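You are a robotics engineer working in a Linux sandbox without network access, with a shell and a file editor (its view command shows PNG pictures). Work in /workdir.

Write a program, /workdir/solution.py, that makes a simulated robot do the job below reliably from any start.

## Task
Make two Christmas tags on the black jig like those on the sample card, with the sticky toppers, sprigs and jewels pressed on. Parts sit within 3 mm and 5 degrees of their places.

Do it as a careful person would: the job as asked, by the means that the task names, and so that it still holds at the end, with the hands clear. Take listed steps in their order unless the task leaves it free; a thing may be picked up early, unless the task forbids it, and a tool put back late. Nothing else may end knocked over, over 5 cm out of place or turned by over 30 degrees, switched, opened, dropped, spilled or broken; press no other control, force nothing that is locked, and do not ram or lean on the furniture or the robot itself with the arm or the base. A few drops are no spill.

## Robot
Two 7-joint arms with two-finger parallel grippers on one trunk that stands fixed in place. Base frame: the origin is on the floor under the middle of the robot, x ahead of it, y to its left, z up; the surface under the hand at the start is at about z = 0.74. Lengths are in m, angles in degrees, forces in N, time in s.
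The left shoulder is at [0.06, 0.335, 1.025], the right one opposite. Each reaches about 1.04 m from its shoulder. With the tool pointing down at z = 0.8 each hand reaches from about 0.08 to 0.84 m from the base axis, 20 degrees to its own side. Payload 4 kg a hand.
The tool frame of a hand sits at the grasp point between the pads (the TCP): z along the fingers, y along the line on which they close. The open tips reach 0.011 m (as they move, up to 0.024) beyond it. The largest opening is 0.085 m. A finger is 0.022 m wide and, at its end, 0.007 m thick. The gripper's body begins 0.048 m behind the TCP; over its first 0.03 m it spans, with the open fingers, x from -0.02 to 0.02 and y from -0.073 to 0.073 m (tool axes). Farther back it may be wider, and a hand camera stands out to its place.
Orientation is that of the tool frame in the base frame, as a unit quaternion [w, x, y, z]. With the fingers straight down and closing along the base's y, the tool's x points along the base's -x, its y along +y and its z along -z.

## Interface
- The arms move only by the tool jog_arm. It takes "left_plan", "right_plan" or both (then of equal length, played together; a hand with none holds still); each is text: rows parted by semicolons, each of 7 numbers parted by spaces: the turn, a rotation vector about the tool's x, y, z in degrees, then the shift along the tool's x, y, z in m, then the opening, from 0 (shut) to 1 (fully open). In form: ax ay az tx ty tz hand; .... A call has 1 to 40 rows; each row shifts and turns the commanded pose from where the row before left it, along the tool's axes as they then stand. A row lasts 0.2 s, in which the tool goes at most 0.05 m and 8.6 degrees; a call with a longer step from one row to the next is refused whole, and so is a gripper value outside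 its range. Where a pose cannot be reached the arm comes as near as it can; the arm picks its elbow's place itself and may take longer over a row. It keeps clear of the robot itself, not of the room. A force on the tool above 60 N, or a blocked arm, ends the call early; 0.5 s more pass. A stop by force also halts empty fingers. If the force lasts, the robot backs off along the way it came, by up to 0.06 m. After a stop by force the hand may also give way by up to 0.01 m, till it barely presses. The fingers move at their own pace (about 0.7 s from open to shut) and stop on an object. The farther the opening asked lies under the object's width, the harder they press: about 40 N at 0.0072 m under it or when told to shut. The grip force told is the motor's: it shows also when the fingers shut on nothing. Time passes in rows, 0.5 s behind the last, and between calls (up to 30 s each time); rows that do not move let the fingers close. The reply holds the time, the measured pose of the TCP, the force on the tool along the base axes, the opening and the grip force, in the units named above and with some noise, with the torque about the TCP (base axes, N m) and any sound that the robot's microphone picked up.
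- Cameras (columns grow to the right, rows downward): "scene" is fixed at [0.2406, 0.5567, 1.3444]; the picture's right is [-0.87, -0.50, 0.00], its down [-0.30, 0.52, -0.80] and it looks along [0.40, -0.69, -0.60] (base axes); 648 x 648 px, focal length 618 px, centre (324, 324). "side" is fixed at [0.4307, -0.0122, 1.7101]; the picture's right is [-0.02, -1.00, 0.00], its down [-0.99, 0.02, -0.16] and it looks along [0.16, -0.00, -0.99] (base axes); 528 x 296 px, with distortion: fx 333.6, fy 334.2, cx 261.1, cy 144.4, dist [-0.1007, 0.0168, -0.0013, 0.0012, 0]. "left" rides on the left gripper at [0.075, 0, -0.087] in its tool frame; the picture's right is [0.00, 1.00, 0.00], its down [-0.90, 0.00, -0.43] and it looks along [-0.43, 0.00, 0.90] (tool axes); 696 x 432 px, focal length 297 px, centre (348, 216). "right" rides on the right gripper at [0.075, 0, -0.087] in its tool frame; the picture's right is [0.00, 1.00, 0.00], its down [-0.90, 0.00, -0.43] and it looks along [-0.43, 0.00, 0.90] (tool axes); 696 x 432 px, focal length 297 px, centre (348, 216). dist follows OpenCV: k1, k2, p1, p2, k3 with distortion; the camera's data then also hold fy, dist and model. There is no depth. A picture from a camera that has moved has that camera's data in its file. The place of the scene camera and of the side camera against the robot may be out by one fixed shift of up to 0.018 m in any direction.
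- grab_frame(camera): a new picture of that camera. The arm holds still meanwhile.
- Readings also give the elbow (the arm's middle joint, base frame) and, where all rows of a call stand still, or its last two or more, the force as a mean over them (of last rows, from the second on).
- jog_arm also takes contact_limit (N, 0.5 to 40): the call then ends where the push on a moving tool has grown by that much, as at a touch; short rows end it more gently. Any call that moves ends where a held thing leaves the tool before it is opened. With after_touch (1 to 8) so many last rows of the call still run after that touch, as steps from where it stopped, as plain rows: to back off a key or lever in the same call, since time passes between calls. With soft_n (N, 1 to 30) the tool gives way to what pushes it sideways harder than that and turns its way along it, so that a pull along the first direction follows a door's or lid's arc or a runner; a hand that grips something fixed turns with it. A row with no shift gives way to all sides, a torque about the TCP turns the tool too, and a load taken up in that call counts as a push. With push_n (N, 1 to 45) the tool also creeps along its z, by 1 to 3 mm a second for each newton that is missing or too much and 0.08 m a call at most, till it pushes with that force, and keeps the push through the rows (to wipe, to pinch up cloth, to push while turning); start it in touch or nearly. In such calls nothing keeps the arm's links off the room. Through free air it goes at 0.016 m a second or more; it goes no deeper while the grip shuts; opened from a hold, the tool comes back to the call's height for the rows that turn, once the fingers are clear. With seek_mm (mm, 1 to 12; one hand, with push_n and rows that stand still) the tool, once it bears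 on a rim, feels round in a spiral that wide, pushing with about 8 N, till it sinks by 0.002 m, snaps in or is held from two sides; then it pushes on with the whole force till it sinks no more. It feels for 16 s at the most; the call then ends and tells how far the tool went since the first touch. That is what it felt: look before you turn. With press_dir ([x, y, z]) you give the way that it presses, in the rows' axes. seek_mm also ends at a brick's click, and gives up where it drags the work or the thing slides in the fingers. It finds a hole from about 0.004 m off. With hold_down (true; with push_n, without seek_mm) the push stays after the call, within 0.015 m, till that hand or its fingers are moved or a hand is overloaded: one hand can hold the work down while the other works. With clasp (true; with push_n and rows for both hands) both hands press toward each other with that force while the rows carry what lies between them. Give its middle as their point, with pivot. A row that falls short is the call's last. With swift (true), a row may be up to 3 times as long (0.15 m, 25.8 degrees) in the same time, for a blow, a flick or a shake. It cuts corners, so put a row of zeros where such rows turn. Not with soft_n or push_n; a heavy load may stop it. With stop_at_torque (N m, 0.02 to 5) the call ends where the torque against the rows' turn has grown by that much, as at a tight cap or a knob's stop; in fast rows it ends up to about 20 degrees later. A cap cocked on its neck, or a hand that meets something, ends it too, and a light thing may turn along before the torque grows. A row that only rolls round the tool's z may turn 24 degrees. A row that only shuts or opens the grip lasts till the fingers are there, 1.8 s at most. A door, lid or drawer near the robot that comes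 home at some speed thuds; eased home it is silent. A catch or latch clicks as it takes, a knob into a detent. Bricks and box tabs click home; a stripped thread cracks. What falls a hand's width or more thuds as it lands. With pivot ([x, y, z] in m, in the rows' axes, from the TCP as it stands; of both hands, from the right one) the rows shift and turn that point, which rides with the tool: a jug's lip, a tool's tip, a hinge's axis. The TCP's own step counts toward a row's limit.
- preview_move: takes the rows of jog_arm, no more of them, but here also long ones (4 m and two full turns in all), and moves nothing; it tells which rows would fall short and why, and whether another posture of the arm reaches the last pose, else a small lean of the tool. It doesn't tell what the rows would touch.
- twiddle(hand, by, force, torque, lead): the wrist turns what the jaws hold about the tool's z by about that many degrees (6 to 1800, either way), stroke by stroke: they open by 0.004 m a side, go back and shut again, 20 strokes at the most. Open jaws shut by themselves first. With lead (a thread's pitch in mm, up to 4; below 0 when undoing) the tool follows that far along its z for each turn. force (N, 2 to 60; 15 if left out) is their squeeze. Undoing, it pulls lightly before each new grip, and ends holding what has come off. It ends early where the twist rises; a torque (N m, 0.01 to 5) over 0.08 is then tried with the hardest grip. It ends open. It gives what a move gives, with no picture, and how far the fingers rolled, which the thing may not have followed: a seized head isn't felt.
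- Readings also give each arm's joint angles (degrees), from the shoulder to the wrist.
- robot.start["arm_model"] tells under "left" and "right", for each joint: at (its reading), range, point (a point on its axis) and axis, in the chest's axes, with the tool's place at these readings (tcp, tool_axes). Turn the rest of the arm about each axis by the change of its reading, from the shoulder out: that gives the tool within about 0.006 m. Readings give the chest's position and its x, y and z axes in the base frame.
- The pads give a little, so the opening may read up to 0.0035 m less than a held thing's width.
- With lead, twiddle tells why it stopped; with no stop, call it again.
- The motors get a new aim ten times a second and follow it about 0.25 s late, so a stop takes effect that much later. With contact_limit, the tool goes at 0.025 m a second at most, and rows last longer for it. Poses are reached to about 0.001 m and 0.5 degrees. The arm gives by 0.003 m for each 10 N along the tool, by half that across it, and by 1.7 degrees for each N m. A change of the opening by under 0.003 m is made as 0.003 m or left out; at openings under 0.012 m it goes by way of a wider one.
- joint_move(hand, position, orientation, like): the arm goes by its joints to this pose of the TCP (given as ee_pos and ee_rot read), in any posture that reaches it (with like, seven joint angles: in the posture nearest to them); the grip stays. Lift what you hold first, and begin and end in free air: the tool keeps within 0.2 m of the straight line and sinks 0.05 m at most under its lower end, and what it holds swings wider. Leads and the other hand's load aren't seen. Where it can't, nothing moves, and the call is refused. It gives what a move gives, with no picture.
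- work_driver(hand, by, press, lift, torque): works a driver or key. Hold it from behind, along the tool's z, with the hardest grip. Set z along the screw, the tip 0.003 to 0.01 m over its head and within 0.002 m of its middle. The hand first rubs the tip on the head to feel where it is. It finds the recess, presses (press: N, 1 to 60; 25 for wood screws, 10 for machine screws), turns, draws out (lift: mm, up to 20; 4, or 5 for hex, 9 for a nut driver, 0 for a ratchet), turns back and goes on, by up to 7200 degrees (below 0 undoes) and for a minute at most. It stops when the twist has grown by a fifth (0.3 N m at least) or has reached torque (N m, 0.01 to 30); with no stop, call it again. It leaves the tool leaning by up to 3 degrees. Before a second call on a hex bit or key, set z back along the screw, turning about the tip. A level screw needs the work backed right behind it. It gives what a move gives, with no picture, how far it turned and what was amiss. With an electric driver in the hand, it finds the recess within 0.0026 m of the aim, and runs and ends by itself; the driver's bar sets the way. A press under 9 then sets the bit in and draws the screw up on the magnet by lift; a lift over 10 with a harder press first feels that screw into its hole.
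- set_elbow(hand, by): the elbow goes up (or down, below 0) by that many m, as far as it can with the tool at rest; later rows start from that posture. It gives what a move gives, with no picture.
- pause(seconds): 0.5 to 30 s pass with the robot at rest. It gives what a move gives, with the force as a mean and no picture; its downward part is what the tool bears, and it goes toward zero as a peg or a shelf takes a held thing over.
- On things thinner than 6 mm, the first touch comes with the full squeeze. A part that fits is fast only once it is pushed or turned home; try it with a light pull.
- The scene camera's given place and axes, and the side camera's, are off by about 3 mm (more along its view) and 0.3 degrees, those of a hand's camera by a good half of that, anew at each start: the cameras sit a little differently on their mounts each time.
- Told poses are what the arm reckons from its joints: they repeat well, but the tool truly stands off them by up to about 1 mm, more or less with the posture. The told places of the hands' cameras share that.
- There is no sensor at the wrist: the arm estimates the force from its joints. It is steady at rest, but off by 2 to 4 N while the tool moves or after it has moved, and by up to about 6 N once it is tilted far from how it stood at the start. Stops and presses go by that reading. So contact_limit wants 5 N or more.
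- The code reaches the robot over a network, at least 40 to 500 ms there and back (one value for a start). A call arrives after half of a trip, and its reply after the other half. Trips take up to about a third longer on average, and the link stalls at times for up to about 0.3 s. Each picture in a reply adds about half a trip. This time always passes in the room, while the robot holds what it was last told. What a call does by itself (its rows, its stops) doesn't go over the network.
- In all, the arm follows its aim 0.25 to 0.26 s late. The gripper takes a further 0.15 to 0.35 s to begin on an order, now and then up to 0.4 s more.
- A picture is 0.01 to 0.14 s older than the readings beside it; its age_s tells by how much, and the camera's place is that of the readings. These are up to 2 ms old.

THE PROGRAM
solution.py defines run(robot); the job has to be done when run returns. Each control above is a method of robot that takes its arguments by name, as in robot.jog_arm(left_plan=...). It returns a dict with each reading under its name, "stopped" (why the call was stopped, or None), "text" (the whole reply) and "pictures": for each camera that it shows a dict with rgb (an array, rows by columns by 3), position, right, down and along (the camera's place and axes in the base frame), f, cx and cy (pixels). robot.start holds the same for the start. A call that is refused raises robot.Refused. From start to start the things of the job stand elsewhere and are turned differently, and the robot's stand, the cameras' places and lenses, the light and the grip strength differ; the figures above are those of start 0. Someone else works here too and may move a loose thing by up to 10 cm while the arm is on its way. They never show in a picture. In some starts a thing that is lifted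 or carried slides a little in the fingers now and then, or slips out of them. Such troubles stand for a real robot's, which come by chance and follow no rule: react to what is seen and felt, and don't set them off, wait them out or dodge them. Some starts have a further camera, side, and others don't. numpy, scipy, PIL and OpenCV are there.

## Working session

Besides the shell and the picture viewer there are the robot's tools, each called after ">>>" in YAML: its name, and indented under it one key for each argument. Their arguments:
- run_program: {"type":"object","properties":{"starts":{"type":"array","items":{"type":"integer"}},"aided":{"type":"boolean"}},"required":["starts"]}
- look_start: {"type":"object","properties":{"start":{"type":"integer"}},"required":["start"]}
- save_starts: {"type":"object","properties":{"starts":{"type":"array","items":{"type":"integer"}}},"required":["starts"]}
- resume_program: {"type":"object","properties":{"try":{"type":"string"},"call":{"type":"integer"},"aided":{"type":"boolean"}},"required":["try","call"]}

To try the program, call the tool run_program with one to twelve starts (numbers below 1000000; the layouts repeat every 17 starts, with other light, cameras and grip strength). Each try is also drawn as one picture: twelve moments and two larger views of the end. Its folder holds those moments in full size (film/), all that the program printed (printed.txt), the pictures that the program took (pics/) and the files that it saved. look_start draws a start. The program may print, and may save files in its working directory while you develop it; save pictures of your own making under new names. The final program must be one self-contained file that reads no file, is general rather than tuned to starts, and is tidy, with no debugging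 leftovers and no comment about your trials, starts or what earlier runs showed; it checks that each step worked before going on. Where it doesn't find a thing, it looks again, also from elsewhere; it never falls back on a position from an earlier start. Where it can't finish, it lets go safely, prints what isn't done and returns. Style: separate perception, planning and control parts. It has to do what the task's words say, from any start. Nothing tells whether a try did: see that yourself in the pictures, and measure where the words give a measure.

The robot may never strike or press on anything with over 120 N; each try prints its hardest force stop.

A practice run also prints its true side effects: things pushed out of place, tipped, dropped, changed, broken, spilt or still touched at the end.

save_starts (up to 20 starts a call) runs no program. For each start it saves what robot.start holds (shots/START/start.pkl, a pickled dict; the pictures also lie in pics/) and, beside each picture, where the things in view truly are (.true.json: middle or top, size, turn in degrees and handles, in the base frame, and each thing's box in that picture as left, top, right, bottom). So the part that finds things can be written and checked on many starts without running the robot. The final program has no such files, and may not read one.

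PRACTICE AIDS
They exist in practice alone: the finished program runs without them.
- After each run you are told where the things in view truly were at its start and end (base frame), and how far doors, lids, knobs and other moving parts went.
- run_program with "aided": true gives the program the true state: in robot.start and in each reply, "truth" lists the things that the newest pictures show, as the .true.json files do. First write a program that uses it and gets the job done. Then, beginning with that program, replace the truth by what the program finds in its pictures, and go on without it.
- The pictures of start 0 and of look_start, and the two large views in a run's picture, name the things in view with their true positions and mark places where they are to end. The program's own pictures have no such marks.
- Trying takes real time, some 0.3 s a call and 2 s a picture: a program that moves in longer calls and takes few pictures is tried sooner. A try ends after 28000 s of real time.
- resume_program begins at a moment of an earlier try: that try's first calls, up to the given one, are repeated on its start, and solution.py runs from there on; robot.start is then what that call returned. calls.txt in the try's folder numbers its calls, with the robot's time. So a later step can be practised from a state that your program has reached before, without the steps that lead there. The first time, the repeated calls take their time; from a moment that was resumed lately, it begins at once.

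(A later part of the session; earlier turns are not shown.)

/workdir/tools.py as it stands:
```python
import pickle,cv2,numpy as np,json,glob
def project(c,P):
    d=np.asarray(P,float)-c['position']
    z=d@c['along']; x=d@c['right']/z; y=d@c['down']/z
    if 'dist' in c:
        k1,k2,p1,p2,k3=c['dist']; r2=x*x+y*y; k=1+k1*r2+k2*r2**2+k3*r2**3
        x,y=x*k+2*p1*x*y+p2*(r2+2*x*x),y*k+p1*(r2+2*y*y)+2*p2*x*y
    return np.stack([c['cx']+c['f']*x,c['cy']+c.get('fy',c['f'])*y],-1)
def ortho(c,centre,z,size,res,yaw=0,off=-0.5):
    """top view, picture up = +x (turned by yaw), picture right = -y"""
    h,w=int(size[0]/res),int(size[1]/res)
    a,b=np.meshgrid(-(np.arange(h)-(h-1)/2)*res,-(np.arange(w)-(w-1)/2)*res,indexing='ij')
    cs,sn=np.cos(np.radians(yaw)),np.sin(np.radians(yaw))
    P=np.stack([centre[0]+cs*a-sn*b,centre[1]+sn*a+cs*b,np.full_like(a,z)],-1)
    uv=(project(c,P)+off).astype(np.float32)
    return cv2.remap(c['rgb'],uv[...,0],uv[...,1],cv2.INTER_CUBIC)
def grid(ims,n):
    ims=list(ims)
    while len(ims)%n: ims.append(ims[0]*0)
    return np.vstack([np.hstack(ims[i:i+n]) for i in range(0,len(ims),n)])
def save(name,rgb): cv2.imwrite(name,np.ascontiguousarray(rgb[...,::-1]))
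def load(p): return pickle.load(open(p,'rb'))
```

```bash
cd /workdir && cat src/f_job.py
```

```text
# --------------------------------------------------------------------------------------
# The job
# --------------------------------------------------------------------------------------

PRESS_FORCE = 5.5
DAB = 0.65  # a press can shear the glue off again, so a dab with this share of its force follows it
ROCKS = np.radians([15, -15, 24, -24, 15, -15, 24, -24])  # to peel the fingers off a part that clings
TRIES = 7
APPROACHES = 6      # at most in one try
BENCH_DEPTH = 0.26  # beyond the jig's middle stand the leaflets
CARRY_HEIGHT = TABLE + 0.036
SEARCH_SPOTS = [(0.04, 0.19), (0.1, 0.27), (-0.04, 0.27), (0.04, 0.08), (-0.08, 0.12), (0.04, -0.05), (0.04, -0.19)]
SAMPLE_TAGS = {RAINBOW_TAG: [0.006, 0.043, CARD_TOP, 0], BURGUNDY_TAG: [0.006, -0.043, CARD_TOP, 0]}
SAMPLE_STATIONS = [(180, 0, 0, 0.09), (0, 0.03, 0, 0.06), (0, 0, 0, 0.09), (180, 0, 0.04, 0.09), (0, 0, 0.04, 0.07),
                   (0, 0, -0.04, 0.07), (180, 0, -0.04, 0.09)]
NUDGES = MM * np.array([(0, 0), (0, 1), (0, -1), (1, 0), (-1, 0), (0, 0), (0, 1.5), (0, -1.5)])
BARE_SPOT = np.array([-0.15, 0, PEDESTAL_TOP, 0])  # over the free bench before the jig
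LEVELS = TABLE + np.array([PEDESTAL_TOP, 11 * MM, 0])
LOOSE_SHAPES = list(dict.fromkeys(part.shape for part in TAGS + sum(TRIMMINGS.values(), [])))


@dataclass(eq=False)
class Task:
    """One part to put in its place: a tag on its pad, or a trimming on its tag."""
    part: Part
    base: "Task"                # the task of the tag under it; None for a tag
    place: np.ndarray           # in the frame of the tag, or of the jig
    sample: np.ndarray          # where its like lies on the sample card
    pose: np.ndarray = None     # where it lies, once it is in its place
    left_at: np.ndarray = None  # where a hand last had it
    snags: tuple = ()           # spots where the fingers could not go down beside it
    failures: int = 0
    laid: bool = False
    pressed: bool = False

    @property
    def done(self):
        return self.laid and (self.base is None or self.pressed)

    def __str__(self):
        return self.part.shape.name + (f" on the {self.base}" if self.base else "")


class Job:
    def __init__(self, robot):
        self.robot = robot
        self.arms = {side: Arm(robot, side) for side in (1, -1)}
        self.jig = self.card = None
        self.tasks = []
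        self.board_yaw = {1: 0.0, -1: 0.0}

    def arm(self, side):
        """The arm of this side, with the other one out of its way."""
        self.arms[-side].park()
        return self.arms[side]

    def side_of(self, point):
        return 1 if point[1] > self.jig[1] else -1

    def target(self, task):
        return compose(task.base.pose if task.base else self.jig, task.place)

    # ---- Getting to know the bench ----

    def find_fixture(self, shape, spots):
        """Look down on spots in turn till the shape is seen."""
        for x, y in spots:
            arm = self.arm(1 if y > 0 else -1)
            view = arm.look_from(np.array([x, y, TABLE + 0.22, easy_yaw(arm.side, (x, y))]))
            found = search(shape, view, np.array([x + 0.05, y, TABLE, 0]), 0.22, np.radians(32))
            if found and found[0][1] > SURE:
                return found[0][0]
        raise Trouble(f"the {shape.name} was not found")

    def calibrate(self, arm):
        """Learn the arm's height error by touching a pad, and its camera's place and colour cast
        from views of the jig with the hand turned different ways."""
        pad = compose(self.jig, [0, arm.side * PAD_OFFSET, PAD_TOP + tip_reach(0), 0])
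        arm.travel(pad + [0, 0, 0.025, 0], 0)
        if not arm.feel_down(pad[2] - 0.02, step=4 * MM):
            raise Trouble("the jig was not felt")
        arm.rise_to(arm.pose[2] + 3 * MM)
        if not arm.feel_down(arm.pose[2] - 3 * MM - OVERSHOOT):
            raise Trouble("the jig was not felt")
        arm.set_height(arm.pose[2] - pad[2])

        rows, places, yaws = [], [], []
        for yaw in np.radians([0, 180, 90, 135, 45]):
            view = arm.look_from(self.jig + [0, 0, 0.125, arm.side * yaw])
            pose, _ = track(JIG, view, self.jig, reach=12 * MM, swing=np.radians(3))
            pose = refine(JIG, [view], pose, free_height=True)
            if JIG.quality(view, pose) > SURE:
                rows.append(np.c_[-view.tool[1], np.eye(3)[:, :2]])
                places.append(pose[:3] - TABLE * UP)
                yaws.append(pose[3])
            if len(rows) == 2:
                solution = np.linalg.lstsq(np.vstack(rows), np.concatenate(places), rcond=None)[0]
                arm.mount_error, arm.gains = solution[:3], colour_gains(view, pose)
                self.jig = np.r_[solution[3:], TABLE, np.mean(yaws)]
                return
        raise Trouble("the jig was not seen clearly")

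    def read_sample(self, tag):
        """Add the tasks for one tag, with the places that its trimmings have on the sample."""
        kinds = TRIMMINGS[tag.shape]
        guess = compose(self.card, SAMPLE_TAGS[tag.shape])
        arm, views = self.arm(self.side_of(guess)), []
        for yaw, dx, dy, z in SAMPLE_STATIONS:
            views.append(arm.look_from(np.r_[guess[:2] + [dx, dy], TABLE + z, np.radians(yaw)]))
            found = len(views) > 2 and read_trimmings(tag.shape, [part.shape for part in kinds], views, guess)
            if found:
                sample, poses = found
                base = Task(tag, None, np.array([0, arm.side * PAD_OFFSET, PAD_TOP, 0]), sample)
                self.tasks.append(base)
                self.tasks += [Task(part, base, relative(sample, pose), pose) for part, pose in zip(kinds, poses)]
                return
        raise Trouble(f"the sample of the {tag.shape.name} could not be read")

    def prepare(self):
        for arm in self.arms.values():
            arm.unfold()
        self.jig = self.find_fixture(JIG, [(0.55, -0.02), (0.5, 0.15), (0.5, -0.2), (0.65, 0.1), (0.4, -0.05)])
        spots = self.jig[:2] + [(0.08, 0), (0.08, 0.08), (0.08, -0.08), (0, 0.2), (0, -0.2)]
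        self.card = self.find_fixture(SAMPLE_CARD, spots)
        for tag in TAGS:
            self.calibrate(self.arm(self.side_of(compose(self.card, SAMPLE_TAGS[tag.shape]))))
            self.read_sample(tag)

    # ---- Finding a loose part ----

    def settled_things(self):
        """Shapes and poses of the sample's parts and of those in their places."""
        return [(task.part.shape, pose) for task in self.tasks for pose in (task.sample, task.pose) if pose is not None]

    def may_be_loose(self, shape, view, pose):
        """Whether a sighting is on the bench and not of a settled thing of this shape."""
        return relative(self.jig, pose)[0] < BENCH_DEPTH and all(
            apart(along_sight(view, shape, pose, place[2]), place) > 6 * MM
            for other, place in self.settled_things() if other is shape)

    def is_clear(self, pose):
        """Whether a pose lies outside all settled trimmings."""
        return not any(pose[2] < place[2] + 3 * MM and min(np.linalg.norm(footprints([(other, place)]) - pose[:2], axis=1)) < 2 * MM
                       for other, place in self.settled_things() if not other.is_large)

    def is_on_jig(self, pose):
        return np.all(np.abs(relative(self.jig, pose)[:2]) < JIG.outline.max(axis=0))

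    def is_raised(self, pose):
        """Whether a part at pose is on a pedestal."""
        return not self.is_on_jig(pose) and pose[2] > LEVELS[:2].mean()

    def stations(self, task, side):
        """Hand poses to look for a part from, each with the radius to search."""
        if task.left_at is not None:
            for yaw in (0, np.pi / 2):
                yield np.r_[task.left_at[:2], TABLE + 0.11, yaw], 0.08
        for x, y in SEARCH_SPOTS:
            yield np.r_[compose(self.jig, [x, side * y, 0, 0])[:2], TABLE + 0.15, np.pi / 2], 0.2

    def rescue(self, task):
        """The task of taking a part that lies face down to the bare spot."""
        return replace(task, part=task.part.face_down(), place=relative(task.base.pose, compose(self.jig, BARE_SPOT)))

    def sightings(self, task):
        """Yield (task or its rescue, arm, view, pose) wherever the part seems to lie, looking from
        more and more places: first for one on its pedestal, then for one that fell."""
        side, tried = self.side_of(self.target(task)), []
        passes = [(task, LEVELS[:1], np.radians(24), SURE), (task, LEVELS, np.pi, LIKELY)]
        if task.base and task.failures:
            passes.append((self.rescue(task), LEVELS, np.pi, SURE))
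        for spot, radius in self.stations(task, side):
            arm = self.arm(side if abs(spot[1] - self.jig[1]) < 0.06 else self.side_of(spot))
            view = arm.look_from(spot * [1, 1, 1, arm.side])
            for case, levels, yaw_range, enough in passes:
                shape = case.part.shape
                found = [item for z in levels
                         for item in search(shape, view, np.r_[spot[:2], z, self.board_yaw[side]], radius, yaw_range, 8)
                         if item[1] > enough and self.may_be_loose(shape, view, item[0])]
                for pose, _ in sorted(found, key=lambda item: -item[1])[:2]:
                    if all(apart(along_sight(view, shape, pose, place[2]), place) > 8 * MM
                           for other, place in tried if other is shape):
                        tried.append((shape, pose))
                        yield case, arm, view, pose

    def obstacles(self, task):
        """Points that cover the jig's pins and the other trimmings that are in their places."""
        laid = [(other.part.shape, other.pose) for other in self.tasks
                if other.base and other.pose is not None and other is not task]
        pins = [pin_footprints(compose(self.jig, [0, side * PAD_OFFSET, 0, 0])) for side in self.arms]
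        return np.vstack([footprints(laid), *pins])

    def plan(self, arm, task, source, neighbours):
        """The best transfer that the arm can make, or None."""
        target, fixed = self.target(task), self.obstacles(task)
        near_source = np.vstack([fixed, neighbours, *task.snags])
        refused = []
        for plan in plan_transfers(task.part, arm.side, source, target, near_source, fixed, self.is_raised(source)):
            ends = [compose(end, plan.grip.pose) for end in (source + [0, 0, 0, plan.spin], target)]
            yaws = np.array([end[3] for end in ends])
            if any(np.abs(wrap(yaws - other)).max() < np.radians(10) for other in refused):
                continue
            if arm.can_reach([(end + [0, 0, z, 0], plan.grip.pitch) for end in ends for z in (0.02, 0, 0.02)]):
                return plan
            refused.append(yaws)
            if len(refused) > 12:
                break
        return None

    def approach(self, arm, task, view, guess):
        """Hover over a sighting and look again. Returns the part's pose and a plan, or None."""
        shape = task.part.shape
        neighbours = footprints((other, pose) for other in LOOSE_SHAPES
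                                for pose, quality in search(other, view, np.r_[guess[:2], LEVELS[0], guess[3]], 0.09)
                                if quality > SURE and apart(pose, guess) > shape.radius / 2 + 6 * MM
                                and self.is_raised(pose))
        plan = self.plan(arm, task, guess, neighbours)
        if plan is None:
            return None
        sightings = []
        for go_there in (self.stand_aside, self.hover):
            go_there(arm, plan, guess)
            close = arm.look()
            found = [item for z in LEVELS
                     for item in search(shape, close, along_sight(view, shape, guess, z), 10 * MM, np.radians(8), 1)]
            pose, quality = max(found, key=lambda item: item[1], default=(None, 0))
            if quality < LIKELY:
                return None
            sightings.append((close, pose))
        pose, views = triangulate(shape, sightings), [seen for seen, _ in sightings]
        qualities = [shape.quality(seen, pose) for seen in views]
        if max(qualities) < SURE or min(qualities) < LIKELY or not TABLE - 4 * MM < pose[2] < LEVELS[0] + 9 * MM:
            return None
        if not (self.may_be_loose(shape, close, pose) and self.is_clear(pose) and shape.shows_this_side(views, pose)):
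            return None
        if self.is_raised(pose):
            pose = refine(shape, [close], along_sight(close, shape, pose, LEVELS[0]), 0.4 * MM)
        if not (self.is_raised(pose) and self.is_raised(guess)):
            plan = self.plan(arm, task, pose, neighbours)
        return plan and (pose, plan)

    def stand_aside(self, arm, plan, pose):
        """Go to where the part is seen from another angle than from right over it."""
        tcp = compose(np.r_[pose[:2], LEVELS[0] + 0.042, pose[3] + plan.spin], plan.grip.pose)
        ways = [compose(tcp, [0, dy, 0, 0]) for dy in (-0.055, 0.055)]
        arm.travel(min(ways, key=lambda way: apart(way, SHOULDER * [1, arm.side, 1])), MAX_OPENING)

    def hover(self, arm, plan, pose):
        """Bring the opened fingers over a part, clear of anything on a pedestal."""
        tcp = compose(np.r_[pose[:2], LEVELS[0] + 0.02 + plan.grip.depth, pose[3] + plan.spin], plan.grip.pose)
        arm.opening = min(plan.grip.width + 2 * plan.gap, MAX_OPENING)
        if apart(tcp, arm.pose) > 5 * MM or abs(wrap(tcp[3] - arm.pose[3])) > np.radians(10):
            arm.move(*arm.route(tcp, plan.grip.pitch, tcp[2] + 0.02))
        else:
            arm.move((tcp, plan.grip.pitch))

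    # ---- Handling a part ----

    def find(self, task):
        """The task or its rescue, an arm that has seen the part from close by, its pose, and a plan for it."""
        for case, arm, view, guess in itertools.islice(self.sightings(task), APPROACHES):
            found = self.approach(arm, case, view, guess)
            if found:
                return case, arm, *found
        task.failures += 2
        raise Trouble("it was not found within reach")

    def seize(self, arm, task, pose, plan):
        """Grip the part that lies at pose. The plan's grip becomes the grip as it came to be."""
        grip, raised = plan.grip, self.is_raised(pose)
        if raised and task.part.shape.symmetry == 1:
            self.board_yaw[arm.side] = pose[3]
        self.hover(arm, plan, pose)
        task.left_at = pose = pose + [0, 0, 0, plan.spin]
        tcp = compose(pose, grip.pose)
        arm.feel_down(tcp[2] + grip.depth + task.part.shape.height + 4 * MM, step=4 * MM)
        arm.settle(np.r_[tcp[:2], arm.pose[2], tcp[3]], 0.6 * MM)
        if raised:
            stopped = arm.feel_down(tcp[2], step=2 * MM)
            excess = (arm.pose[2] - tcp[2]) * stopped
        else:
            stopped = arm.feel_down(tcp[2] - OVERSHOOT)
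            excess = arm.tip_height - pose[2]
            if stopped and excess > -2.5 * MM:
                pose[2], tcp[2] = pose[2] + excess, tcp[2] + excess
        if excess > 2.2 * MM:
            task.snags += (finger_middles(arm.pose, arm.width),)
            raise Trouble("the fingers met something on the way down")
        if raised or task.base:
            arm.settle(tcp, 0.5 * MM)
        if not arm.grasp(grip.width):
            raise Trouble("the fingers did not close on it")
        grip.pose = relative(pose, arm.pose)
        if task.base and self.is_on_jig(pose):
            arm.wiggle()

    def sight_in_hand(self, arm, task, grip):
        """The grip as it is seen to be now; as it was made, if the part can't be made out.
        Notes where the tag under the part lies."""
        view, gripped = arm.look(), compose(arm.pose, inverse(grip.pose))
        if task.base:
            self.sight_tag(task.base, view)
        floor = min(self.target(task)[2], gripped[2])
        pose, quality = track_held(task.part.shape.in_hand, view, gripped, arm.pose[3], floor)
        return Grip(relative(pose, arm.pose), grip.pitch, grip.width) if quality > LIKELY else grip

    def lay(self, arm, task, plan):
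        """Carry the held part to its place, line it up by sight and lower it till it touches."""
        stand_off = plan.grip.depth if task.base else 0  # beside a pad there is room for the fingertips
        above = compose(compose(self.target(task), plan.offset), plan.grip.pose) + [0, 0, stand_off + 11 * MM, 0]
        carry = CARRY_HEIGHT + plan.grip.depth + plan.grip.pose[2]
        arm.move(*arm.route(above, plan.grip.pitch, carry), step=0.02)
        grip = self.sight_in_hand(arm, task, plan.grip)
        for nudge in NUDGES:
            offset = plan.offset + np.r_[turn(grip.pose[3]) @ [*nudge, 0], 0]
            tcp = compose(compose(self.target(task), offset), grip.pose) + [0, 0, stand_off, 0]
            arm.settle(tcp + [0, 0, 8.5 * MM, 0])
            if task.base and not arm.feel_down(tcp[2] + 3 * MM, step=2 * MM):
                arm.settle(np.r_[tcp[:2], arm.pose[2], tcp[3]])
            arm.feel_down(tcp[2] - OVERSHOOT)
            grip = self.sight_in_hand(arm, task, plan.grip)
            error = relative(compose(self.target(task), offset), compose(arm.pose, inverse(grip.pose)))
            if error[2] < stand_off + 2 * MM:
                if task.base and misfit(error) > 0.6:
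                    tcp = compose(compose(self.target(task), offset), grip.pose)
                    arm.settle(np.r_[tcp[:2], arm.pose[2], tcp[3]])
                return
            arm.rise_to(tcp[2] + 8.5 * MM)
        raise Trouble("it would not go down in its place")

    def unsettle(self, tag):
        """Note that the trimmings on this tag may be knocked loose and want pressing again."""
        for task in self.tasks:
            if task.base is tag:
                task.pressed = False

    def turn_over(self, arm, rescue, grip):
        """Put a part that is held face down on the bare spot: face up, if it is held level enough to change hands."""
        spot = self.target(rescue)
        arm.rest_place = compose(spot, grip.pose), grip.pitch
        if abs(grip.pitch) < np.radians(4):
            giver, arm = arm, self.arms[-arm.side]
            arm.take_over(giver, *cross_grip(rescue.part.shape, grip), spot[:3])
        arm.put_down()

    def put_on(self, task):
        case, arm, pose, plan = self.find(task)
        self.unsettle(task.base or task)
        self.seize(arm, task, pose, plan)
        if case is not task:
            self.turn_over(arm, case, plan.grip)
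            task.left_at = self.target(case)
            raise Trouble("it lay face down")
        self.lay(arm, task, plan)
        arm.release()
        task.left_at = arm.pose

    def stays_behind(self, arm, shape, pose, dab=0.0):
        """Lift the fingers off a part that they bear on. Returns whether it is still where it lay."""
        loaded = arm.look()
        arm.ease_off(4.5 * MM, dab)
        if share_followed(shape, pose, loaded, arm.look()) > 0.4:
            return False
        arm.rise_to(arm.pose[2] + 0.03)
        return track(shape, arm.look(), pose)[1] > LIKELY

    def peel_off(self, arm, shape, pose, touch):
        """Free the fingers from a part that they have lifted: put it back, then rock them on its top."""
        tcp = compose(pose, touch.pose)
        top = tcp + [0, 0, shape.height - touch.clearance, 0]
        if arm.width > touch.width + 1 * MM:
            arm.move((tcp, touch.pitch), step=4 * MM)
            arm.set_opening(arm.width + 2 * RELEASE_GAP)
        for angle in ROCKS:
            arm.move((top + [0, 0, 1.5 * MM, 0], touch.pitch), step=4 * MM)
            arm.set_opening(0)
            arm.bear_down(top[2], 7 + 8 * abs(angle))
            arm.rock(angle, min(shape.radius / 2, FINGER_HALF_WIDTH))
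            if self.stays_behind(arm, shape, pose):
                return
        arm.wiggle()

    def press_on(self, task):
        """Press a laid trimming onto its tag from above, and see to it that it stays behind."""
        shape, arm = task.part.shape, self.arm(self.side_of(task.base.pose))
        touch = plan_press(shape, arm.side, task.pose, self.obstacles(task))
        if touch is None:
            raise Trouble("it is out of reach")
        overview = compose(task.pose, touch.pose) + [0, 0, 0.035, 0]
        arm.rise_to(overview[2])
        arm.set_opening(0)  # a narrow opening comes out truest from shut
        arm.opening = touch.width
        arm.move(*arm.route(overview, touch.pitch, overview[2]))
        pose, quality = track(shape, arm.look(), task.pose)
        if quality < LIKELY:
            raise Trouble("it is not seen where it was laid")
        tcp = compose(pose, touch.pose)
        arm.move((tcp + [0, 0, 4.5 * MM, 0], touch.pitch), step=0.01)
        arm.settle(tcp + [0, 0, 2.5 * MM, 0], 0.5 * MM)
        arm.bear_down(tcp[2], PRESS_FORCE)
        if not self.stays_behind(arm, shape, pose, DAB):
            self.unsettle(task.base)
            self.peel_off(arm, shape, pose, touch)
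            raise Trouble("it clung to the fingers")

    # ---- Checking ----

    def place_views(self, task):
        """Yield views of a task's place from different sides."""
        tag = task.base or task
        middle, arm = (self.target(tag) + self.target(task)) / 2, self.arm(self.side_of(self.target(tag)))
        for dy, yaw in ((0, 0), (0, np.pi / 2), (0.03, 0), (0, np.pi)):
            yield arm.look_from(np.r_[middle[:2] + [0.03 * np.cos(yaw), dy], TABLE + 0.085, arm.side * yaw])

    def sight_tag(self, tag, view):
        """Whether a tag is seen lying flat between its pins. If so, notes where it lies."""
        shape, target = tag.part.shape, self.target(tag)
        pose, quality = track(shape, view, target, reach=3 * MM, swing=np.radians(3))
        free = refine(shape, [view], pose, 0.4 * MM, free_height=True)
        seated = quality > SURE and free[2] < target[2] + 1.9 * MM and misfit(relative(target, pose)) < 0.7
        if seated:
            tag.pose = pose
        return seated

    def inspect(self, task):
        """Look whether the part and its tag are in their places, and note it."""
        tag, errors, tag_seen = task.base or task, [], False
        for view in self.place_views(task):
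            if not self.sight_tag(tag, view):
                continue
            tag_seen = True
            if task is tag:
                break
            pose, quality = track(task.part.shape, view, self.target(task))
            if quality > SURE:
                errors.append(relative(self.target(task), pose))
                if len(errors) > 1 or misfit(errors[0]) < 0.5:
                    break
        tag.laid = tag_seen
        if not tag_seen:
            tag.pose = None
        elif task.base:
            error = np.mean(errors, axis=0) if errors else None
            task.laid = bool(errors) and misfit(error) < (0.7 if task.failures < 3 and not task.laid else 0.85)
            task.pose = compose(self.target(task), error) if task.laid else None
        return tag.laid and task.laid

    # ---- The whole ----

    def advance(self, task):
        """Take a task one step on, and check that step: lay the part, or else press it on."""
        if task.failures and self.inspect(task) and task.done:
            return
        if task.base and not task.base.laid:
            raise Trouble("its tag is not on the pins")
        if task.laid:
            self.press_on(task)
            task.pressed = True
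        else:
            self.put_on(task)
        if not self.inspect(task):
            raise Trouble("it is not in its place")

    def let_go(self, task):
        """Put back what a hand still holds, and lift the hands clear."""
        for arm in self.arms.values():
            if arm.held_width is not None:
                with suppress(Trouble, self.robot.Refused):
                    if arm.holding():
                        arm.put_down()
                task.left_at = arm.pose
                arm.release()
            arm.rise_to(arm.CLEAR_HEIGHT)

    def next_task(self):
        """Lay the parts in the leaflet's order, then press them on, tag by tag and the jewels first."""
        waiting = [task for task in self.tasks
                   if not task.done and task.failures < TRIES and (task.base is None or task.base.laid)]
        to_lay = sorted((task for task in waiting if not task.laid), key=lambda task: task.part.step)
        return next(iter(to_lay + waiting[::-1]), None)

    def work(self):
        self.prepare()
        for task in iter(self.next_task, None):
            try:
                self.advance(task)
            except (Trouble, self.robot.Refused) as trouble:
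                print(f"{task}: {trouble}")
                task.failures += 1
                self.let_go(task)
        for arm in self.arms.values():
            arm.park()

    def run(self):
        try:
            self.work()
        except (Trouble, self.robot.Refused) as trouble:
            print(f"Stopped: {trouble}")
        missing = [str(task) for task in self.tasks if not task.done]
        if sum(task.base is None for task in self.tasks) < len(TAGS):
            print("Not done: both tags")
        else:
            print("Not done: " + ", ".join(missing) if missing else "Both tags are made.")


def run(robot):
    Job(robot).run()
```

```bash
cd /workdir && cat dev.py; cat tmp/drop.py; cat build.sh; cat dv.py; cat tmp/ed.py; ls tmp | head -200 | tr '\n' ' '; nproc
```

```text
# ======== development logging (not part of the final program) ========
import pickle, builtins, time as _time
def print(*a, **k):
    if 'file' in k: return builtins.print(*a, **k)
    with open('dev.txt', 'a') as o: builtins.print(*a, file=o)
    if not str(a[0]).startswith((' ', '==', 'calib', 'sample', 'jig')): builtins.print(*a)
def _f(p): return None if p is None else '(%.1f %.1f %.1f %.1f)' % (*(np.array(p[:3]) * 1e3), np.degrees(wrap(p[3])))
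_STATE = {'n': 0, 'truth': None, 'tag': '', 'calls': 0, 'arms': {}}
_NAMES = {'berry sprig': 'berry', 'fir sprig': 'fir sprig', 'white topper': 'white joy', 'gold topper': 'gold joy', 'silver jewel': 'silver jewel', 'gold jewel': 'gold jewel', 'rainbow tag': 'thick rainbow', 'burgundy tag': 'thick burgundy'}
def _true(shape, pose):
    c = [t for t in _STATE['truth'] or [] if _NAMES.get(shape.name, '#') in t['name']]
    return min(c, key=lambda t: apart(t['centre'], pose)) if c else None
def _truth(shape, pose):
    t = _true(shape, pose)
    return 'TRUE %d %d z%d yaw %d tilt %s' % (round(t['centre'][0]*1e3), round(t['centre'][1]*1e3), round(t['foot_top_z'][0]*1e3), t['yaw'] + 90, t['tilt']) if t else ''
class _Robot:
    def __init__(s, r): s._r = r; s.start = r.start; s.Refused = r.Refused
    def __getattr__(s, k):
        f = getattr(s._r, k)
        def g(**a):
            r = f(**a)
            _STATE['calls'] += 1
            h = 'left' if 'left_plan' in a or a.get('hand') == 'left' else 'right'
            if k in ('jog_arm', 'joint_move'):
                rows = a.get(h + '_plan', '').split(';')
                tot = np.array([[float(x) for x in row.split()] for row in rows]).sum(0)[3:6] * 1e3 if k == 'jog_arm' else np.zeros(3)
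                with open('log.txt', 'a') as o: print(_STATE['calls'], r['clock'], h, len(rows), 'G' if 'contact_limit' in a else '-', tot.round(1).tolist(), r[h + '_ee_pos'], 'F', r[h + '_wrist_force'], 'w', r[h + '_grip_width'], r[h + '_grip_force'], (r['stopped'] or '')[:90], file=o)
            if k == 'grab_frame': _STATE['truth'] = r.get('truth')
            elif k == 'preview_move':
                if 'fall short' in r['text']: print('      preview:', r['text'][:160].replace('\n', ' '))
            elif r.get('stopped') and 'as much as was asked' not in r['stopped']: print('      STOP call %d t=%s' % (_STATE['calls'], r['clock']), r[h + '_ee_pos'], r['stopped'][:100])
            return r
        return g
def _wrap(cls, name, after):
    f = getattr(cls, name)
    def g(self, *a, **k):
        r = f(self, *a, **k); after(self, r, *a, **k); return r
    setattr(cls, name, g)
def _look2(self):
    picture = dict(self.robot.grab_frame(camera=self.name)["pictures"][self.name])
    picture["position"] = np.array(picture["position"]) - self.height_error * UP
    import inspect as _i
    who = [f.function for f in _i.stack()[1:3] if f.function not in ('look_from',)][0]
    _STATE['n'] += 1
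    small = dict(picture); small['rgb'] = cv2.imencode('.png', picture['rgb'])[1]
    pickle.dump(dict(picture=small, tool=self.tool, width=self.width, mount=self.mount_error, gains=self.gains, truth=_STATE['truth'], who=who, task=_STATE['tag'], side=self.side, call=_STATE['calls']), open('v%03d_%s.pkl' % (_STATE['n'], who), 'wb'))
    return View(picture, self.tool, self.width, self.mount_error, self.gains)
Arm.look = _look2
_wrap(Job, 'find_fixture', lambda s, r, sh, sp: print(sh.name, _f(r)))
_wrap(Job, 'calibrate', lambda s, r, a: print('calib', a.name, 'h %.1f' % (a.height_error * 1e3), 'mount', (a.mount_error * 1e3).round(1), 'gains', a.gains.round(2), 'jig', _f(s.jig), 't', a.reading['clock']))
_wrap(Job, 'read_sample', lambda s, r, t: print('sample v%d' % _STATE['n'], ' '.join('%s(%.1f %.1f %.1f)' % (k.part.shape.name[:6], *k.place[:2] * 1e3, np.degrees(k.place[3])) for k in s.tasks if k.base and k.base.part is t)))
_wrap(Job, 'approach', lambda s, r, a, t, v, g: print('   approach v%d' % _STATE['n'], _f(g), '->', r and '%s grip %s pitch %.0f spin %.0f off %.1f gap %.1f' % (_f(r[0]), _f(r[1].grip.pose), np.degrees(r[1].grip.pitch), np.degrees(r[1].spin), np.hypot(*r[1].offset[:2]) * 1e3, r[1].gap * 1e3), _truth(t.part.shape, g)))
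_wrap(Arm, 'grasp', lambda s, r, w: print('   grasp', r, 'call', _STATE['calls'], 'want %.1f got %.1f force %s' % (w * 1e3, s.width * 1e3, s.reading[s.name + '_grip_force']), 'at', _f(s.pose)))
_VAR = {}
_bd = Arm.bear_down
def _bd2(self, z, force):
    f0, c0 = np.array(self.reading[self.name + '_wrist_force']), _STATE['calls']; _bd(self, z, force)
    print('   press F', (np.array(self.reading[self.name + '_wrist_force']) - f0).round(1), 'calls', _STATE['calls'] - c0, 'dz %.1f' % ((self.pose[2] - z) * 1e3), _f(self.pose), 'pitch %.0f w %.1f' % (np.degrees(self.pitch), self.width * 1e3), 'call', _STATE['calls'])
Arm.bear_down = _bd2
_sf = share_followed
def share_followed(shape, pose, a, b):
    r = _sf(shape, pose, a, b); t = _true(shape, pose)
    stuck = t and (t['foot_top_z'][0] > .7595 or t['tilt'] > 2)
    print(('%s CLING' % shape.name if r >= .4 or stuck else '   ') + ' followed v%d %.2f' % (_STATE['n'], r), _truth(shape, pose))
    return r
_wrap(Job, 'seize', lambda s, r, a, t, p, plan: print('   seized clear %.1f pitch %.0f' % (plan.grip.clearance * 1e3, np.degrees(plan.grip.pitch))))
_wrap(Job, 'inspect', lambda s, r, t: print('   inspect', r, 'call', _STATE['calls']) if not r else None)
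_track, _tri, _held = track, triangulate, track_held
def track(shape, view, guess, **k):
    p, q = _track(shape, view, guess, **k)
    extra = ' freez %.1f' % ((refine(shape, [view], p, 0.4 * MM, free_height=True)[2] - p[2]) * 1e3) if isinstance(shape, Tag) else ''
    print('      track v%d' % _STATE['n'], shape.name, 'rel', _f(relative(guess, p)), 'abs', _f(p), 'q %.2f' % q + extra, _truth(shape, p))
    return p, q
def track_held(shape, view, gripped, yaw, floor):
    p, q = _held(shape, view, gripped, yaw, floor)
    print('      held v%d' % _STATE['n'], 'slide', _f(relative(np.r_[gripped[:3], yaw], p + [0, 0, 0, yaw - gripped[3]])), 'abs', _f(p), 'q %.2f' % q, _truth(shape, p))
    return p, q
def triangulate(shape, s):
    p = _tri(shape, s); print('      tri', _f(p), 'q', ['%.2f' % shape.quality(v, p) for v, _ in s]); return p
_feel = Arm.feel_down
def _feel2(self, z, **k):
    r = _feel(self, z, **k)
    if r: print('      touch (to %.1f)' % (z * 1e3), _f(self.pose), self.reading[self.name + '_wrist_force'])
    return r
Arm.feel_down = _feel2
_co = Job.advance
def _co2(self, task):
    _STATE['tag'] = str(task); print('==', task, 'PRESS' if task.laid else 'LAY', task.failures, _f(self.target(task)), 't', max(a.reading['clock'] for a in self.arms.values()), 'cpu %.0f' % _time.process_time(), 'call', _STATE['calls']); _co(self, task)
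Job.advance = _co2
def run(robot):
    job = Job(_Robot(robot)); job.run()
    pickle.dump([(str(t), t.place, t.pose) for t in job.tasks], open('tasks.pkl', 'wb'))
    print('END t', max(a.reading['clock'] for a in job.arms.values()), 'cpu %.0f' % _time.process_time(), 'call', _STATE['calls'])
    if robot.start.get('truth') is not None: final_check(job)
def final_check(job):
    """Measure the placed parts against the sample's true layout, then stand each tag on edge."""
    robot, arms = job.robot._r, job.arms
    SAMPLE = {'gold joy': [(-4.2, .3, -1.2)], 'gold jewel': [(31.2, 14.1, 0), (-29, -17.2, 0), (-40.9, 6.1, 0)], 'white joy': [(-4.2, 0, 0)], 'berry': [(-40.8, 8.3, 0)], 'fir sprig': [(30.7, 3.2, 8.2)], 'silver jewel': [(-30.8, -18, 0)]}
    Arm.feel_down = _feel
    for task in job.tasks:
        if task.base or not task.done: continue
        side = job.side_of(task.pose); arm = job.arm(side); pose = task.pose
        def state():
            ts = robot.grab_frame(camera=arm.name)['truth']
            tag = min((t for t in ts if 'thick' in t['name']), key=lambda t: np.linalg.norm(np.array(t['centre']) - arm.tool[0]))
            return tag, [t for t in ts if any(k in t['name'] for k in SAMPLE) and np.linalg.norm(np.array(t['centre']) - tag['centre']) < .05]
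        tcp = np.r_[pose[:2], .756 - .005 + tip_reach(.058), pose[3]]
        arm.travel(tcp + [0, 0, .04, 0], .066); tag, before = state()
        tp = lambda t: np.r_[t['centre'], np.radians(t['yaw'] + 90)]
        out = []
        for t in before:
            r = relative(tp(tag), tp(t)); key = [k for k in SAMPLE if k in t['name']][0]
            w = min(SAMPLE[key], key=lambda w: apart(w, r * 1e3))
            out.append('%s %.1f%s%s' % (key[:6], apart(w, r * 1e3), '' if 'jewel' in key else '/%.0f' % (np.degrees(r[3]) - w[2]), ' TILT%d' % t['tilt'] if t['tilt'] > 1 else ''))
        print('FINAL', tag['name'], 'z', tag['foot_top_z'], ', '.join(out))
        arm.feel_down(tcp[2], step=.003); arm.settle(tcp, .0007); arm.grasp(.058)
        local = lambda t: (np.array(t['centre']) - arm.tool[0]) @ arm.tool[1]
        mine = [k for k in job.tasks if k.base is task and k.pose is not None]
        was = [local(min(before, key=lambda t: apart(t['centre'], k.pose))) - local(tag) for k in mine]
        try:
            arm.move((tcp + [0, 0, .02, 0], 0), step=.004)
            arm.move((np.array([.55, side * .2, .95, 0]), 0), step=.02)
            arm.move((np.array([.62, side * .2, .95, 0]), np.radians(80)), step=.02)
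            arm.reading = robot.pause(seconds=1); tag, after = state()
            print('BONDS tilt', tag['tilt'], ', '.join('%s %s' % (k.part.shape.name[:6], 'ok' if any(np.linalg.norm(local(t) - local(tag) - w) < .004 for t in after) else 'LOST') for k, w in zip(mine, was)))
            arm.move((np.array([.55, side * .2, .95, 0]), 0), step=.02)
            arm.move((np.array([.40, side * .15, .80, 0]), 0), step=.02); arm.feel_down(.75, step=.002); arm.release()
        except Trouble as e: print('BONDS test broke off:', e); arm.release()
        arm.park()

# ---- drop test ----
_rng = np.random.default_rng(int(_time.time() * 1e3) % 2**31)
_lay0, _plan0 = Job.lay, Arm._plan
def _plan1(self, path):
    plan = _plan0(self, path); k = getattr(self, 'drop_at', None)
    if k is None: return plan
    rows = plan[self.name + '_plan'].split(';')[:k + 4]
    rows = [r if i < k else ' '.join(r.split()[:6] + ['%.4f' % ((self.held_width + .004) / MAX_OPENING)]) for i, r in enumerate(rows)]
    return {self.name + '_plan': ';'.join(rows)}
Arm._plan = _plan1
def _lay1(self, arm, task, plan):
    if getattr(task, 'dropped', False): return _lay0(self, arm, task, plan)
    task.dropped = True
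    above = compose(self.target(task), plan.grip.pose) + [0, 0, 11 * MM, 0]
    path = arm._path(arm.route(above, plan.grip.pitch, CARRY_HEIGHT + plan.grip.depth + plan.grip.pose[2]), .02)
    arm.drop_at = k = int(_rng.integers(0, max(len(path) - 4, 1)))
    p0 = arm.pose
    arm.reading = self.robot.jog_arm(**arm._plan(path)); arm.drop_at = None; arm.aim = arm.tool; arm.opening = arm.held_width + .004
    r = self.robot.pause(seconds=1); self.robot.grab_frame(camera=arm.name); a = _STATE['truth']; self.robot.grab_frame(camera='scene'); _STATE['truth'] = a + _STATE['truth']
    taken = [t.pose for t in self.tasks if t.pose is not None and t.part.shape is task.part.shape]
    c = [t for t in _STATE['truth'] if _NAMES[task.part.shape.name] in t['name'] and all(apart(t['centre'], p) > .004 for p in taken)]
    c = min(c, key=lambda t: apart(t['centre'], arm.pose) + (.2 if abs(t['foot_top_z'][0] - .762) < .0006 and t['tilt'] < 2 and apart(t['centre'], p0) > .02 else 0)) if c else None
    print('DROP', task.part.shape.name, '%d/%d' % (k, len(path)), c and 'd %.0f z %d tilt %d' % (apart(c['centre'], arm.pose) * 1e3, c['foot_top_z'][0] * 1e3, c['tilt']))
    print('   lies', c and c['centre'], 'hand', _f(arm.pose))
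    raise Trouble('dropped')
Job.lay = _lay1
_pr0 = print
def print(*a, **k):
    if str(a[0]).endswith(': dropped'): return
    _pr0(*a, **k)
#!/bin/bash
cd /workdir; cat src/[a-h]_*.py > main.py
cp main.py solution.py
if [ -n "$1" ]; then cat "$1" >> solution.py; fi
import sys,glob,pickle; sys.path.insert(0,'/workdir')
from main import *
import tools as T
def raw(run,n):
    f=glob.glob(f'/workdir/runs/{run}*/v{n:03d}_*.pkl')[0] if isinstance(n,int) else n
    d=pickle.load(open(f,'rb')); d['picture']['rgb']=cv2.imdecode(d['picture']['rgb'],1); return d
def view(run,n,mount=None):
    d=raw(run,n); v=View(d['picture'],d['tool'],d['width'],d['mount'] if mount is None else mount,d.get('gains',np.ones(3))); v.d=d; return v
def fmt(p): return '(%.1f %.1f %.1f %.1f)'%(*(np.array(p[:3])*1e3),np.degrees(p[3]))
def gam(im,g=0.7): return (255*(np.clip(im,0,255)/255)**g).astype(np.uint8)
def crop(v,c,z,r=0.02,n=300):
    t=np.linspace(r,-r,n); x,y=np.meshgrid(c[0]+t,c[1]+t,indexing='ij')
    rgb,seen=v.read(np.dstack([x,y,np.full_like(x,z)])); rgb=gam(rgb); rgb[~seen]//=2; return np.ascontiguousarray(rgb)
def show(ims,n,name='tmp/m.png'): T.save('/workdir/'+name,T.grid(ims,n))

NAMES={'berry sprig': 'berry', 'fir sprig': 'fir sprig', 'white topper': 'white joy', 'gold topper': 'gold joy', 'silver jewel': 'silver jewel', 'gold jewel': 'gold jewel', 'rainbow tag': 'thick rainbow', 'burgundy tag': 'thick burgundy'}
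SH={s.name:s for s in LOOSE_SHAPES}
def files(run,who=''): return sorted(glob.glob(f'/workdir/runs/{run}*/v???_{who}*.pkl'))
def shape_of(d): return SH[d['task'].split(' on ')[0]]
def trues(d,shape):
    return [(np.r_[t['centre'][:2],t['centre'][2]-shape.height/2,np.radians(t['yaw']+90)],t) for t in d['truth'] or [] if NAMES[shape.name] in t['name']]
def nearest(d,shape,p):
    c=trues(d,shape); return min(c,key=lambda t:apart(t[0],p)) if c else (None,None)
def sub(f,a,b):
    f='/workdir/src/'+f; s=open(f).read(); assert s.count(a)==1,(f,a,s.count(a)); open(f,'w').write(s.replace(a,b))
def between(f,a,b,new):
    f='/workdir/src/'+f; s=open(f).read(); assert s.count(a)==1,(f,a,s.count(a)); i=s.index(a); j=s.index(b,i+1) if b else len(s); open(f,'w').write(s[:i]+new+s[j:])
b1.py b10.py b11.py b12.py b2.py b3.py b4.py b5.py b6.py b7.py b8.py b9.py blib.py c1.py c2.py c3.py c4.py c5.py c6.py dev_nopress.py devdrop.py drop.py drops.pkl e1.py e2.py e3.py e70.py e71.py e72.py e73.py e74.py e75.py e76.py e77.py ed.py fallen_jewels.pkl fitdraw.py flib.py g1.py h1.py h2.py jewel_views.pkl jigm.py l1.py m.png m2.png o.png p3.py pads.pkl parts.py plan.py plan2.py plib.py prof.py qlib.py r1.py r2.py s1.py s10.py s2.py s3.py s4.py s5.pkl s5.py s6.py s7.pkl s7.py s8.py s9.py savelib.py silver_rows.pkl sj.py solution_fallback1.py src_v1 src_v2 src_v3 src_v4 src_v5 src_v6 src_v7 stat33.py t1.py t2.py t3.py t4.py tagb.png tagr.png tilt.py tlib.py u1.py u2.py u3.py u4.py v11.pkl views11.pkl x1.py x10.py x11.py x12.py x13.py x14.py x15.py x16.py x17.py x18.py x19.py x2.py x20.py x21.py x22.py x23.py x24.py x25.py x26.py x27.py x28.py x29.py x3.py x30.py x31.py x32.py x33.py x34.py x35.py x36.py x37.py x38.py x39.py x4.py x40.py x41.py x42.py x5.py x6.py x7.py x8.py x9.py xlib.py 2
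```

```bash
cd /workdir && ls runs | tail -12; for r in runs/065*; do echo "#### $r"; cat $r/printed.txt | cut -c1-130 | uniq -c | head -70; done
```

```text
058_start17
059_start17
060_start17
061_start17
062_start17
063_start17
064_start24
064_start25
065_start27
065_start28
065_start29
065_start30
#### runs/065_start27
      1 DROP burgundy tag 7/15 d 32 z 748 tilt 7
      5 burgundy tag: the fingers met something on the way down
      1 DROP rainbow tag 1/14 d 61 z 762 tilt 0
      1 DROP gold topper 2/10 d 55 z 750 tilt 21
      2 gold topper on the burgundy tag: it would not go down in its place
      1 gold topper on the burgundy tag: its tag is not on the pins
      1 gold topper on the burgundy tag: it would not go down in its place
      1 gold topper on the burgundy tag: its tag is not on the pins
      1 gold topper on the burgundy tag: it would not go down in its place
      1 DROP berry sprig 4/13 d 46 z 740 tilt 31
      6 berry sprig on the rainbow tag: the fingers met something on the way down
      1 DROP fir sprig 6/12 d 51 z 740 tilt 0
      1 DROP white topper 2/9 d 73 z 754 tilt 0
      6 white topper on the rainbow tag: the fingers met something on the way down
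      1 DROP gold jewel 0/10 d 42 z 754 tilt 180
      1 gold jewel on the burgundy tag: its tag is not on the pins
      1 gold jewel on the burgundy tag: the fingers met something on the way down
      1 DROP gold jewel 4/16 d 50 z 738 tilt 160
      1 gold jewel on the burgundy tag: the fingers met something on the way down
      1 gold jewel on the burgundy tag: it lay face down
      4 gold jewel on the burgundy tag: the fingers met something on the way down
      1 gold jewel on the burgundy tag: it was not found within reach
      4 gold jewel on the burgundy tag: the fingers met something on the way down
      1 DROP silver jewel 6/11 d 55 z 758 tilt 0
      1 fir sprig CLING followed v455 0.88 TRUE 605 122 z762 yaw 9 tilt 3
      1 fir sprig on the rainbow tag: it clung to the fingers
      1 gold jewel CLING followed v474 -0.12 TRUE 545 13 z759 yaw -2 tilt 4
      1 Not done: gold topper on the burgundy tag, gold jewel on the burgundy tag, gold jewel on the burgundy tag, berry sprig on the rain
      1 END t 3568.1 cpu 739 call 1736
      1 FINAL thick rainbow tag z [0.756, 0.758] fir sp 0.4/-0, silver 0.2
      1 BONDS tilt 4 gold j LOST
      1 FINAL thick rainbow tag z [0.756, 0.758] fir sp 0.4/-0, silver 0.2
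      1 BONDS tilt 80 fir sp ok, silver ok
#### runs/065_start28
      1 DROP burgundy tag 4/15 d 74 z 754 tilt 9
      1 burgundy tag: the fingers met something on the way down
      2 burgundy tag: the fingers did not close on it
      3 burgundy tag: the fingers met something on the way down
      1 DROP rainbow tag 5/13 d 61 z 765 tilt 4
      1 DROP berry sprig 3/8 d 63 z 740 tilt 18
      2 berry sprig on the rainbow tag: it was not found within reach
      1 DROP fir sprig 2/9 d 47 z 740 tilt 32
      2 fir sprig on the rainbow tag: it was not found within reach
      1 DROP white topper 3/11 d 64 z 754 tilt 0
      1 DROP silver jewel 3/8 d 52 z 748 tilt 0
      3 silver jewel on the rainbow tag: the fingers met something on the way down
      1 silver jewel on the rainbow tag: its tag is not on the pins
      1 rainbow tag: it was not found within reach
      1 rainbow tag: the fingers met something on the way down
      1 rainbow tag: it was not found within reach
      1 Not done: burgundy tag, gold topper on the burgundy tag, gold jewel on the burgundy tag, gold jewel on the burgundy tag, gold jewe
      1 END t 2725.8 cpu 1575 call 805
#### runs/065_start29
      1 DROP burgundy tag 0/15 d 38 z 762 tilt 0
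      1 DROP rainbow tag 1/13 d 56 z 762 tilt 0
      1 DROP gold topper 4/10 d 41 z 740 tilt 12
      6 gold topper on the burgundy tag: the fingers met something on the way down
      1 DROP berry sprig 2/10 d 53 z 754 tilt 0
      1 DROP fir sprig 1/9 d 56 z 754 tilt 0
      1 DROP white topper 2/9 d 73 z 753 tilt 9
      2 white topper on the rainbow tag: the fingers did not close on it
      1 white topper on the rainbow tag: the fingers met something on the way down
      2 white topper on the rainbow tag: the fingers did not close on it
      1 DROP gold jewel 3/10 d 66 z 736 tilt 128
      1 DROP gold jewel 4/12 d 32 z 740 tilt 0
      5 gold jewel on the burgundy tag: it was not found within reach
      1 DROP silver jewel 6/16 d 33 z 740 tilt 180
      6 silver jewel on the rainbow tag: the fingers met something on the way down
      1 fir sprig CLING followed v340 1.25 TRUE 556 22 z758 yaw 8 tilt 0
      1 fir sprig on the rainbow tag: it clung to the fingers
      1 Not done: gold topper on the burgundy tag, gold jewel on the burgundy tag, gold jewel on the burgundy tag, silver jewel on the rai
      1 END t 2414.7 cpu 833 call 1192
      1 FINAL thick burgundy tag z [0.756, 0.758] gold j 0.9
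      1 BONDS tilt 80 gold j ok
      1 FINAL thick rainbow tag z [0.756, 0.758] white  1.0/0, fir sp 0.4/-1, berry 0.7/-1
      1 BONDS tilt 80 berry  ok, fir sp ok, white  ok
#### runs/065_start30
      1 DROP burgundy tag 0/12 d 56 z 762 tilt 0
      1 DROP rainbow tag 0/12 d 52 z 762 tilt 0
      1 DROP gold topper 1/12 d 56 z 751 tilt 18
      2 gold topper on the burgundy tag: it was not found within reach
      1 DROP berry sprig 2/9 d 64 z 754 tilt 0
      2 berry sprig on the rainbow tag: the fingers met something on the way down
      1 DROP fir sprig 3/9 d 52 z 740 tilt 0
      6 fir sprig on the rainbow tag: the fingers met something on the way down
      1 DROP white topper 6/11 d 62 z 739 tilt 16
      6 white topper on the rainbow tag: the fingers met something on the way down
      1 DROP gold jewel 3/9 d 59 z 740 tilt 0
      1 DROP gold jewel 4/10 d 37 z 740 tilt 0
      6 gold jewel on the burgundy tag: the fingers met something on the way down
      1 gold jewel on the burgundy tag: it was not found within reach
      4 gold jewel on the burgundy tag: the fingers met something on the way down
      1 DROP silver jewel 2/9 d 55 z 745 tilt 16
      2 silver jewel on the rainbow tag: it was not found within reach
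      1 berry sprig CLING followed v392 1.00 TRUE 631 -23 z762 yaw -1 tilt 3
      1 berry sprig on the rainbow tag: it clung to the fingers
      1 berry sprig CLING followed v400 0.88 TRUE 631 -23 z762 yaw -1 tilt 3
      1 berry sprig on the rainbow tag: it clung to the fingers
      1 Not done: gold topper on the burgundy tag, gold jewel on the burgundy tag, gold jewel on the burgundy tag, fir sprig on the rainbo
      1 END t 3216.2 cpu 1519 call 1346
      1 FINAL thick burgundy tag z [0.756, 0.758] gold j 0.1
      1 BONDS tilt 80 gold j ok
      1 BONDS test broke off: it slipped from the fingers
      1 FINAL thick rainbow tag z [0.756, 0.758] berry 2.3/-1
      1 BONDS tilt 80 berry  ok
```

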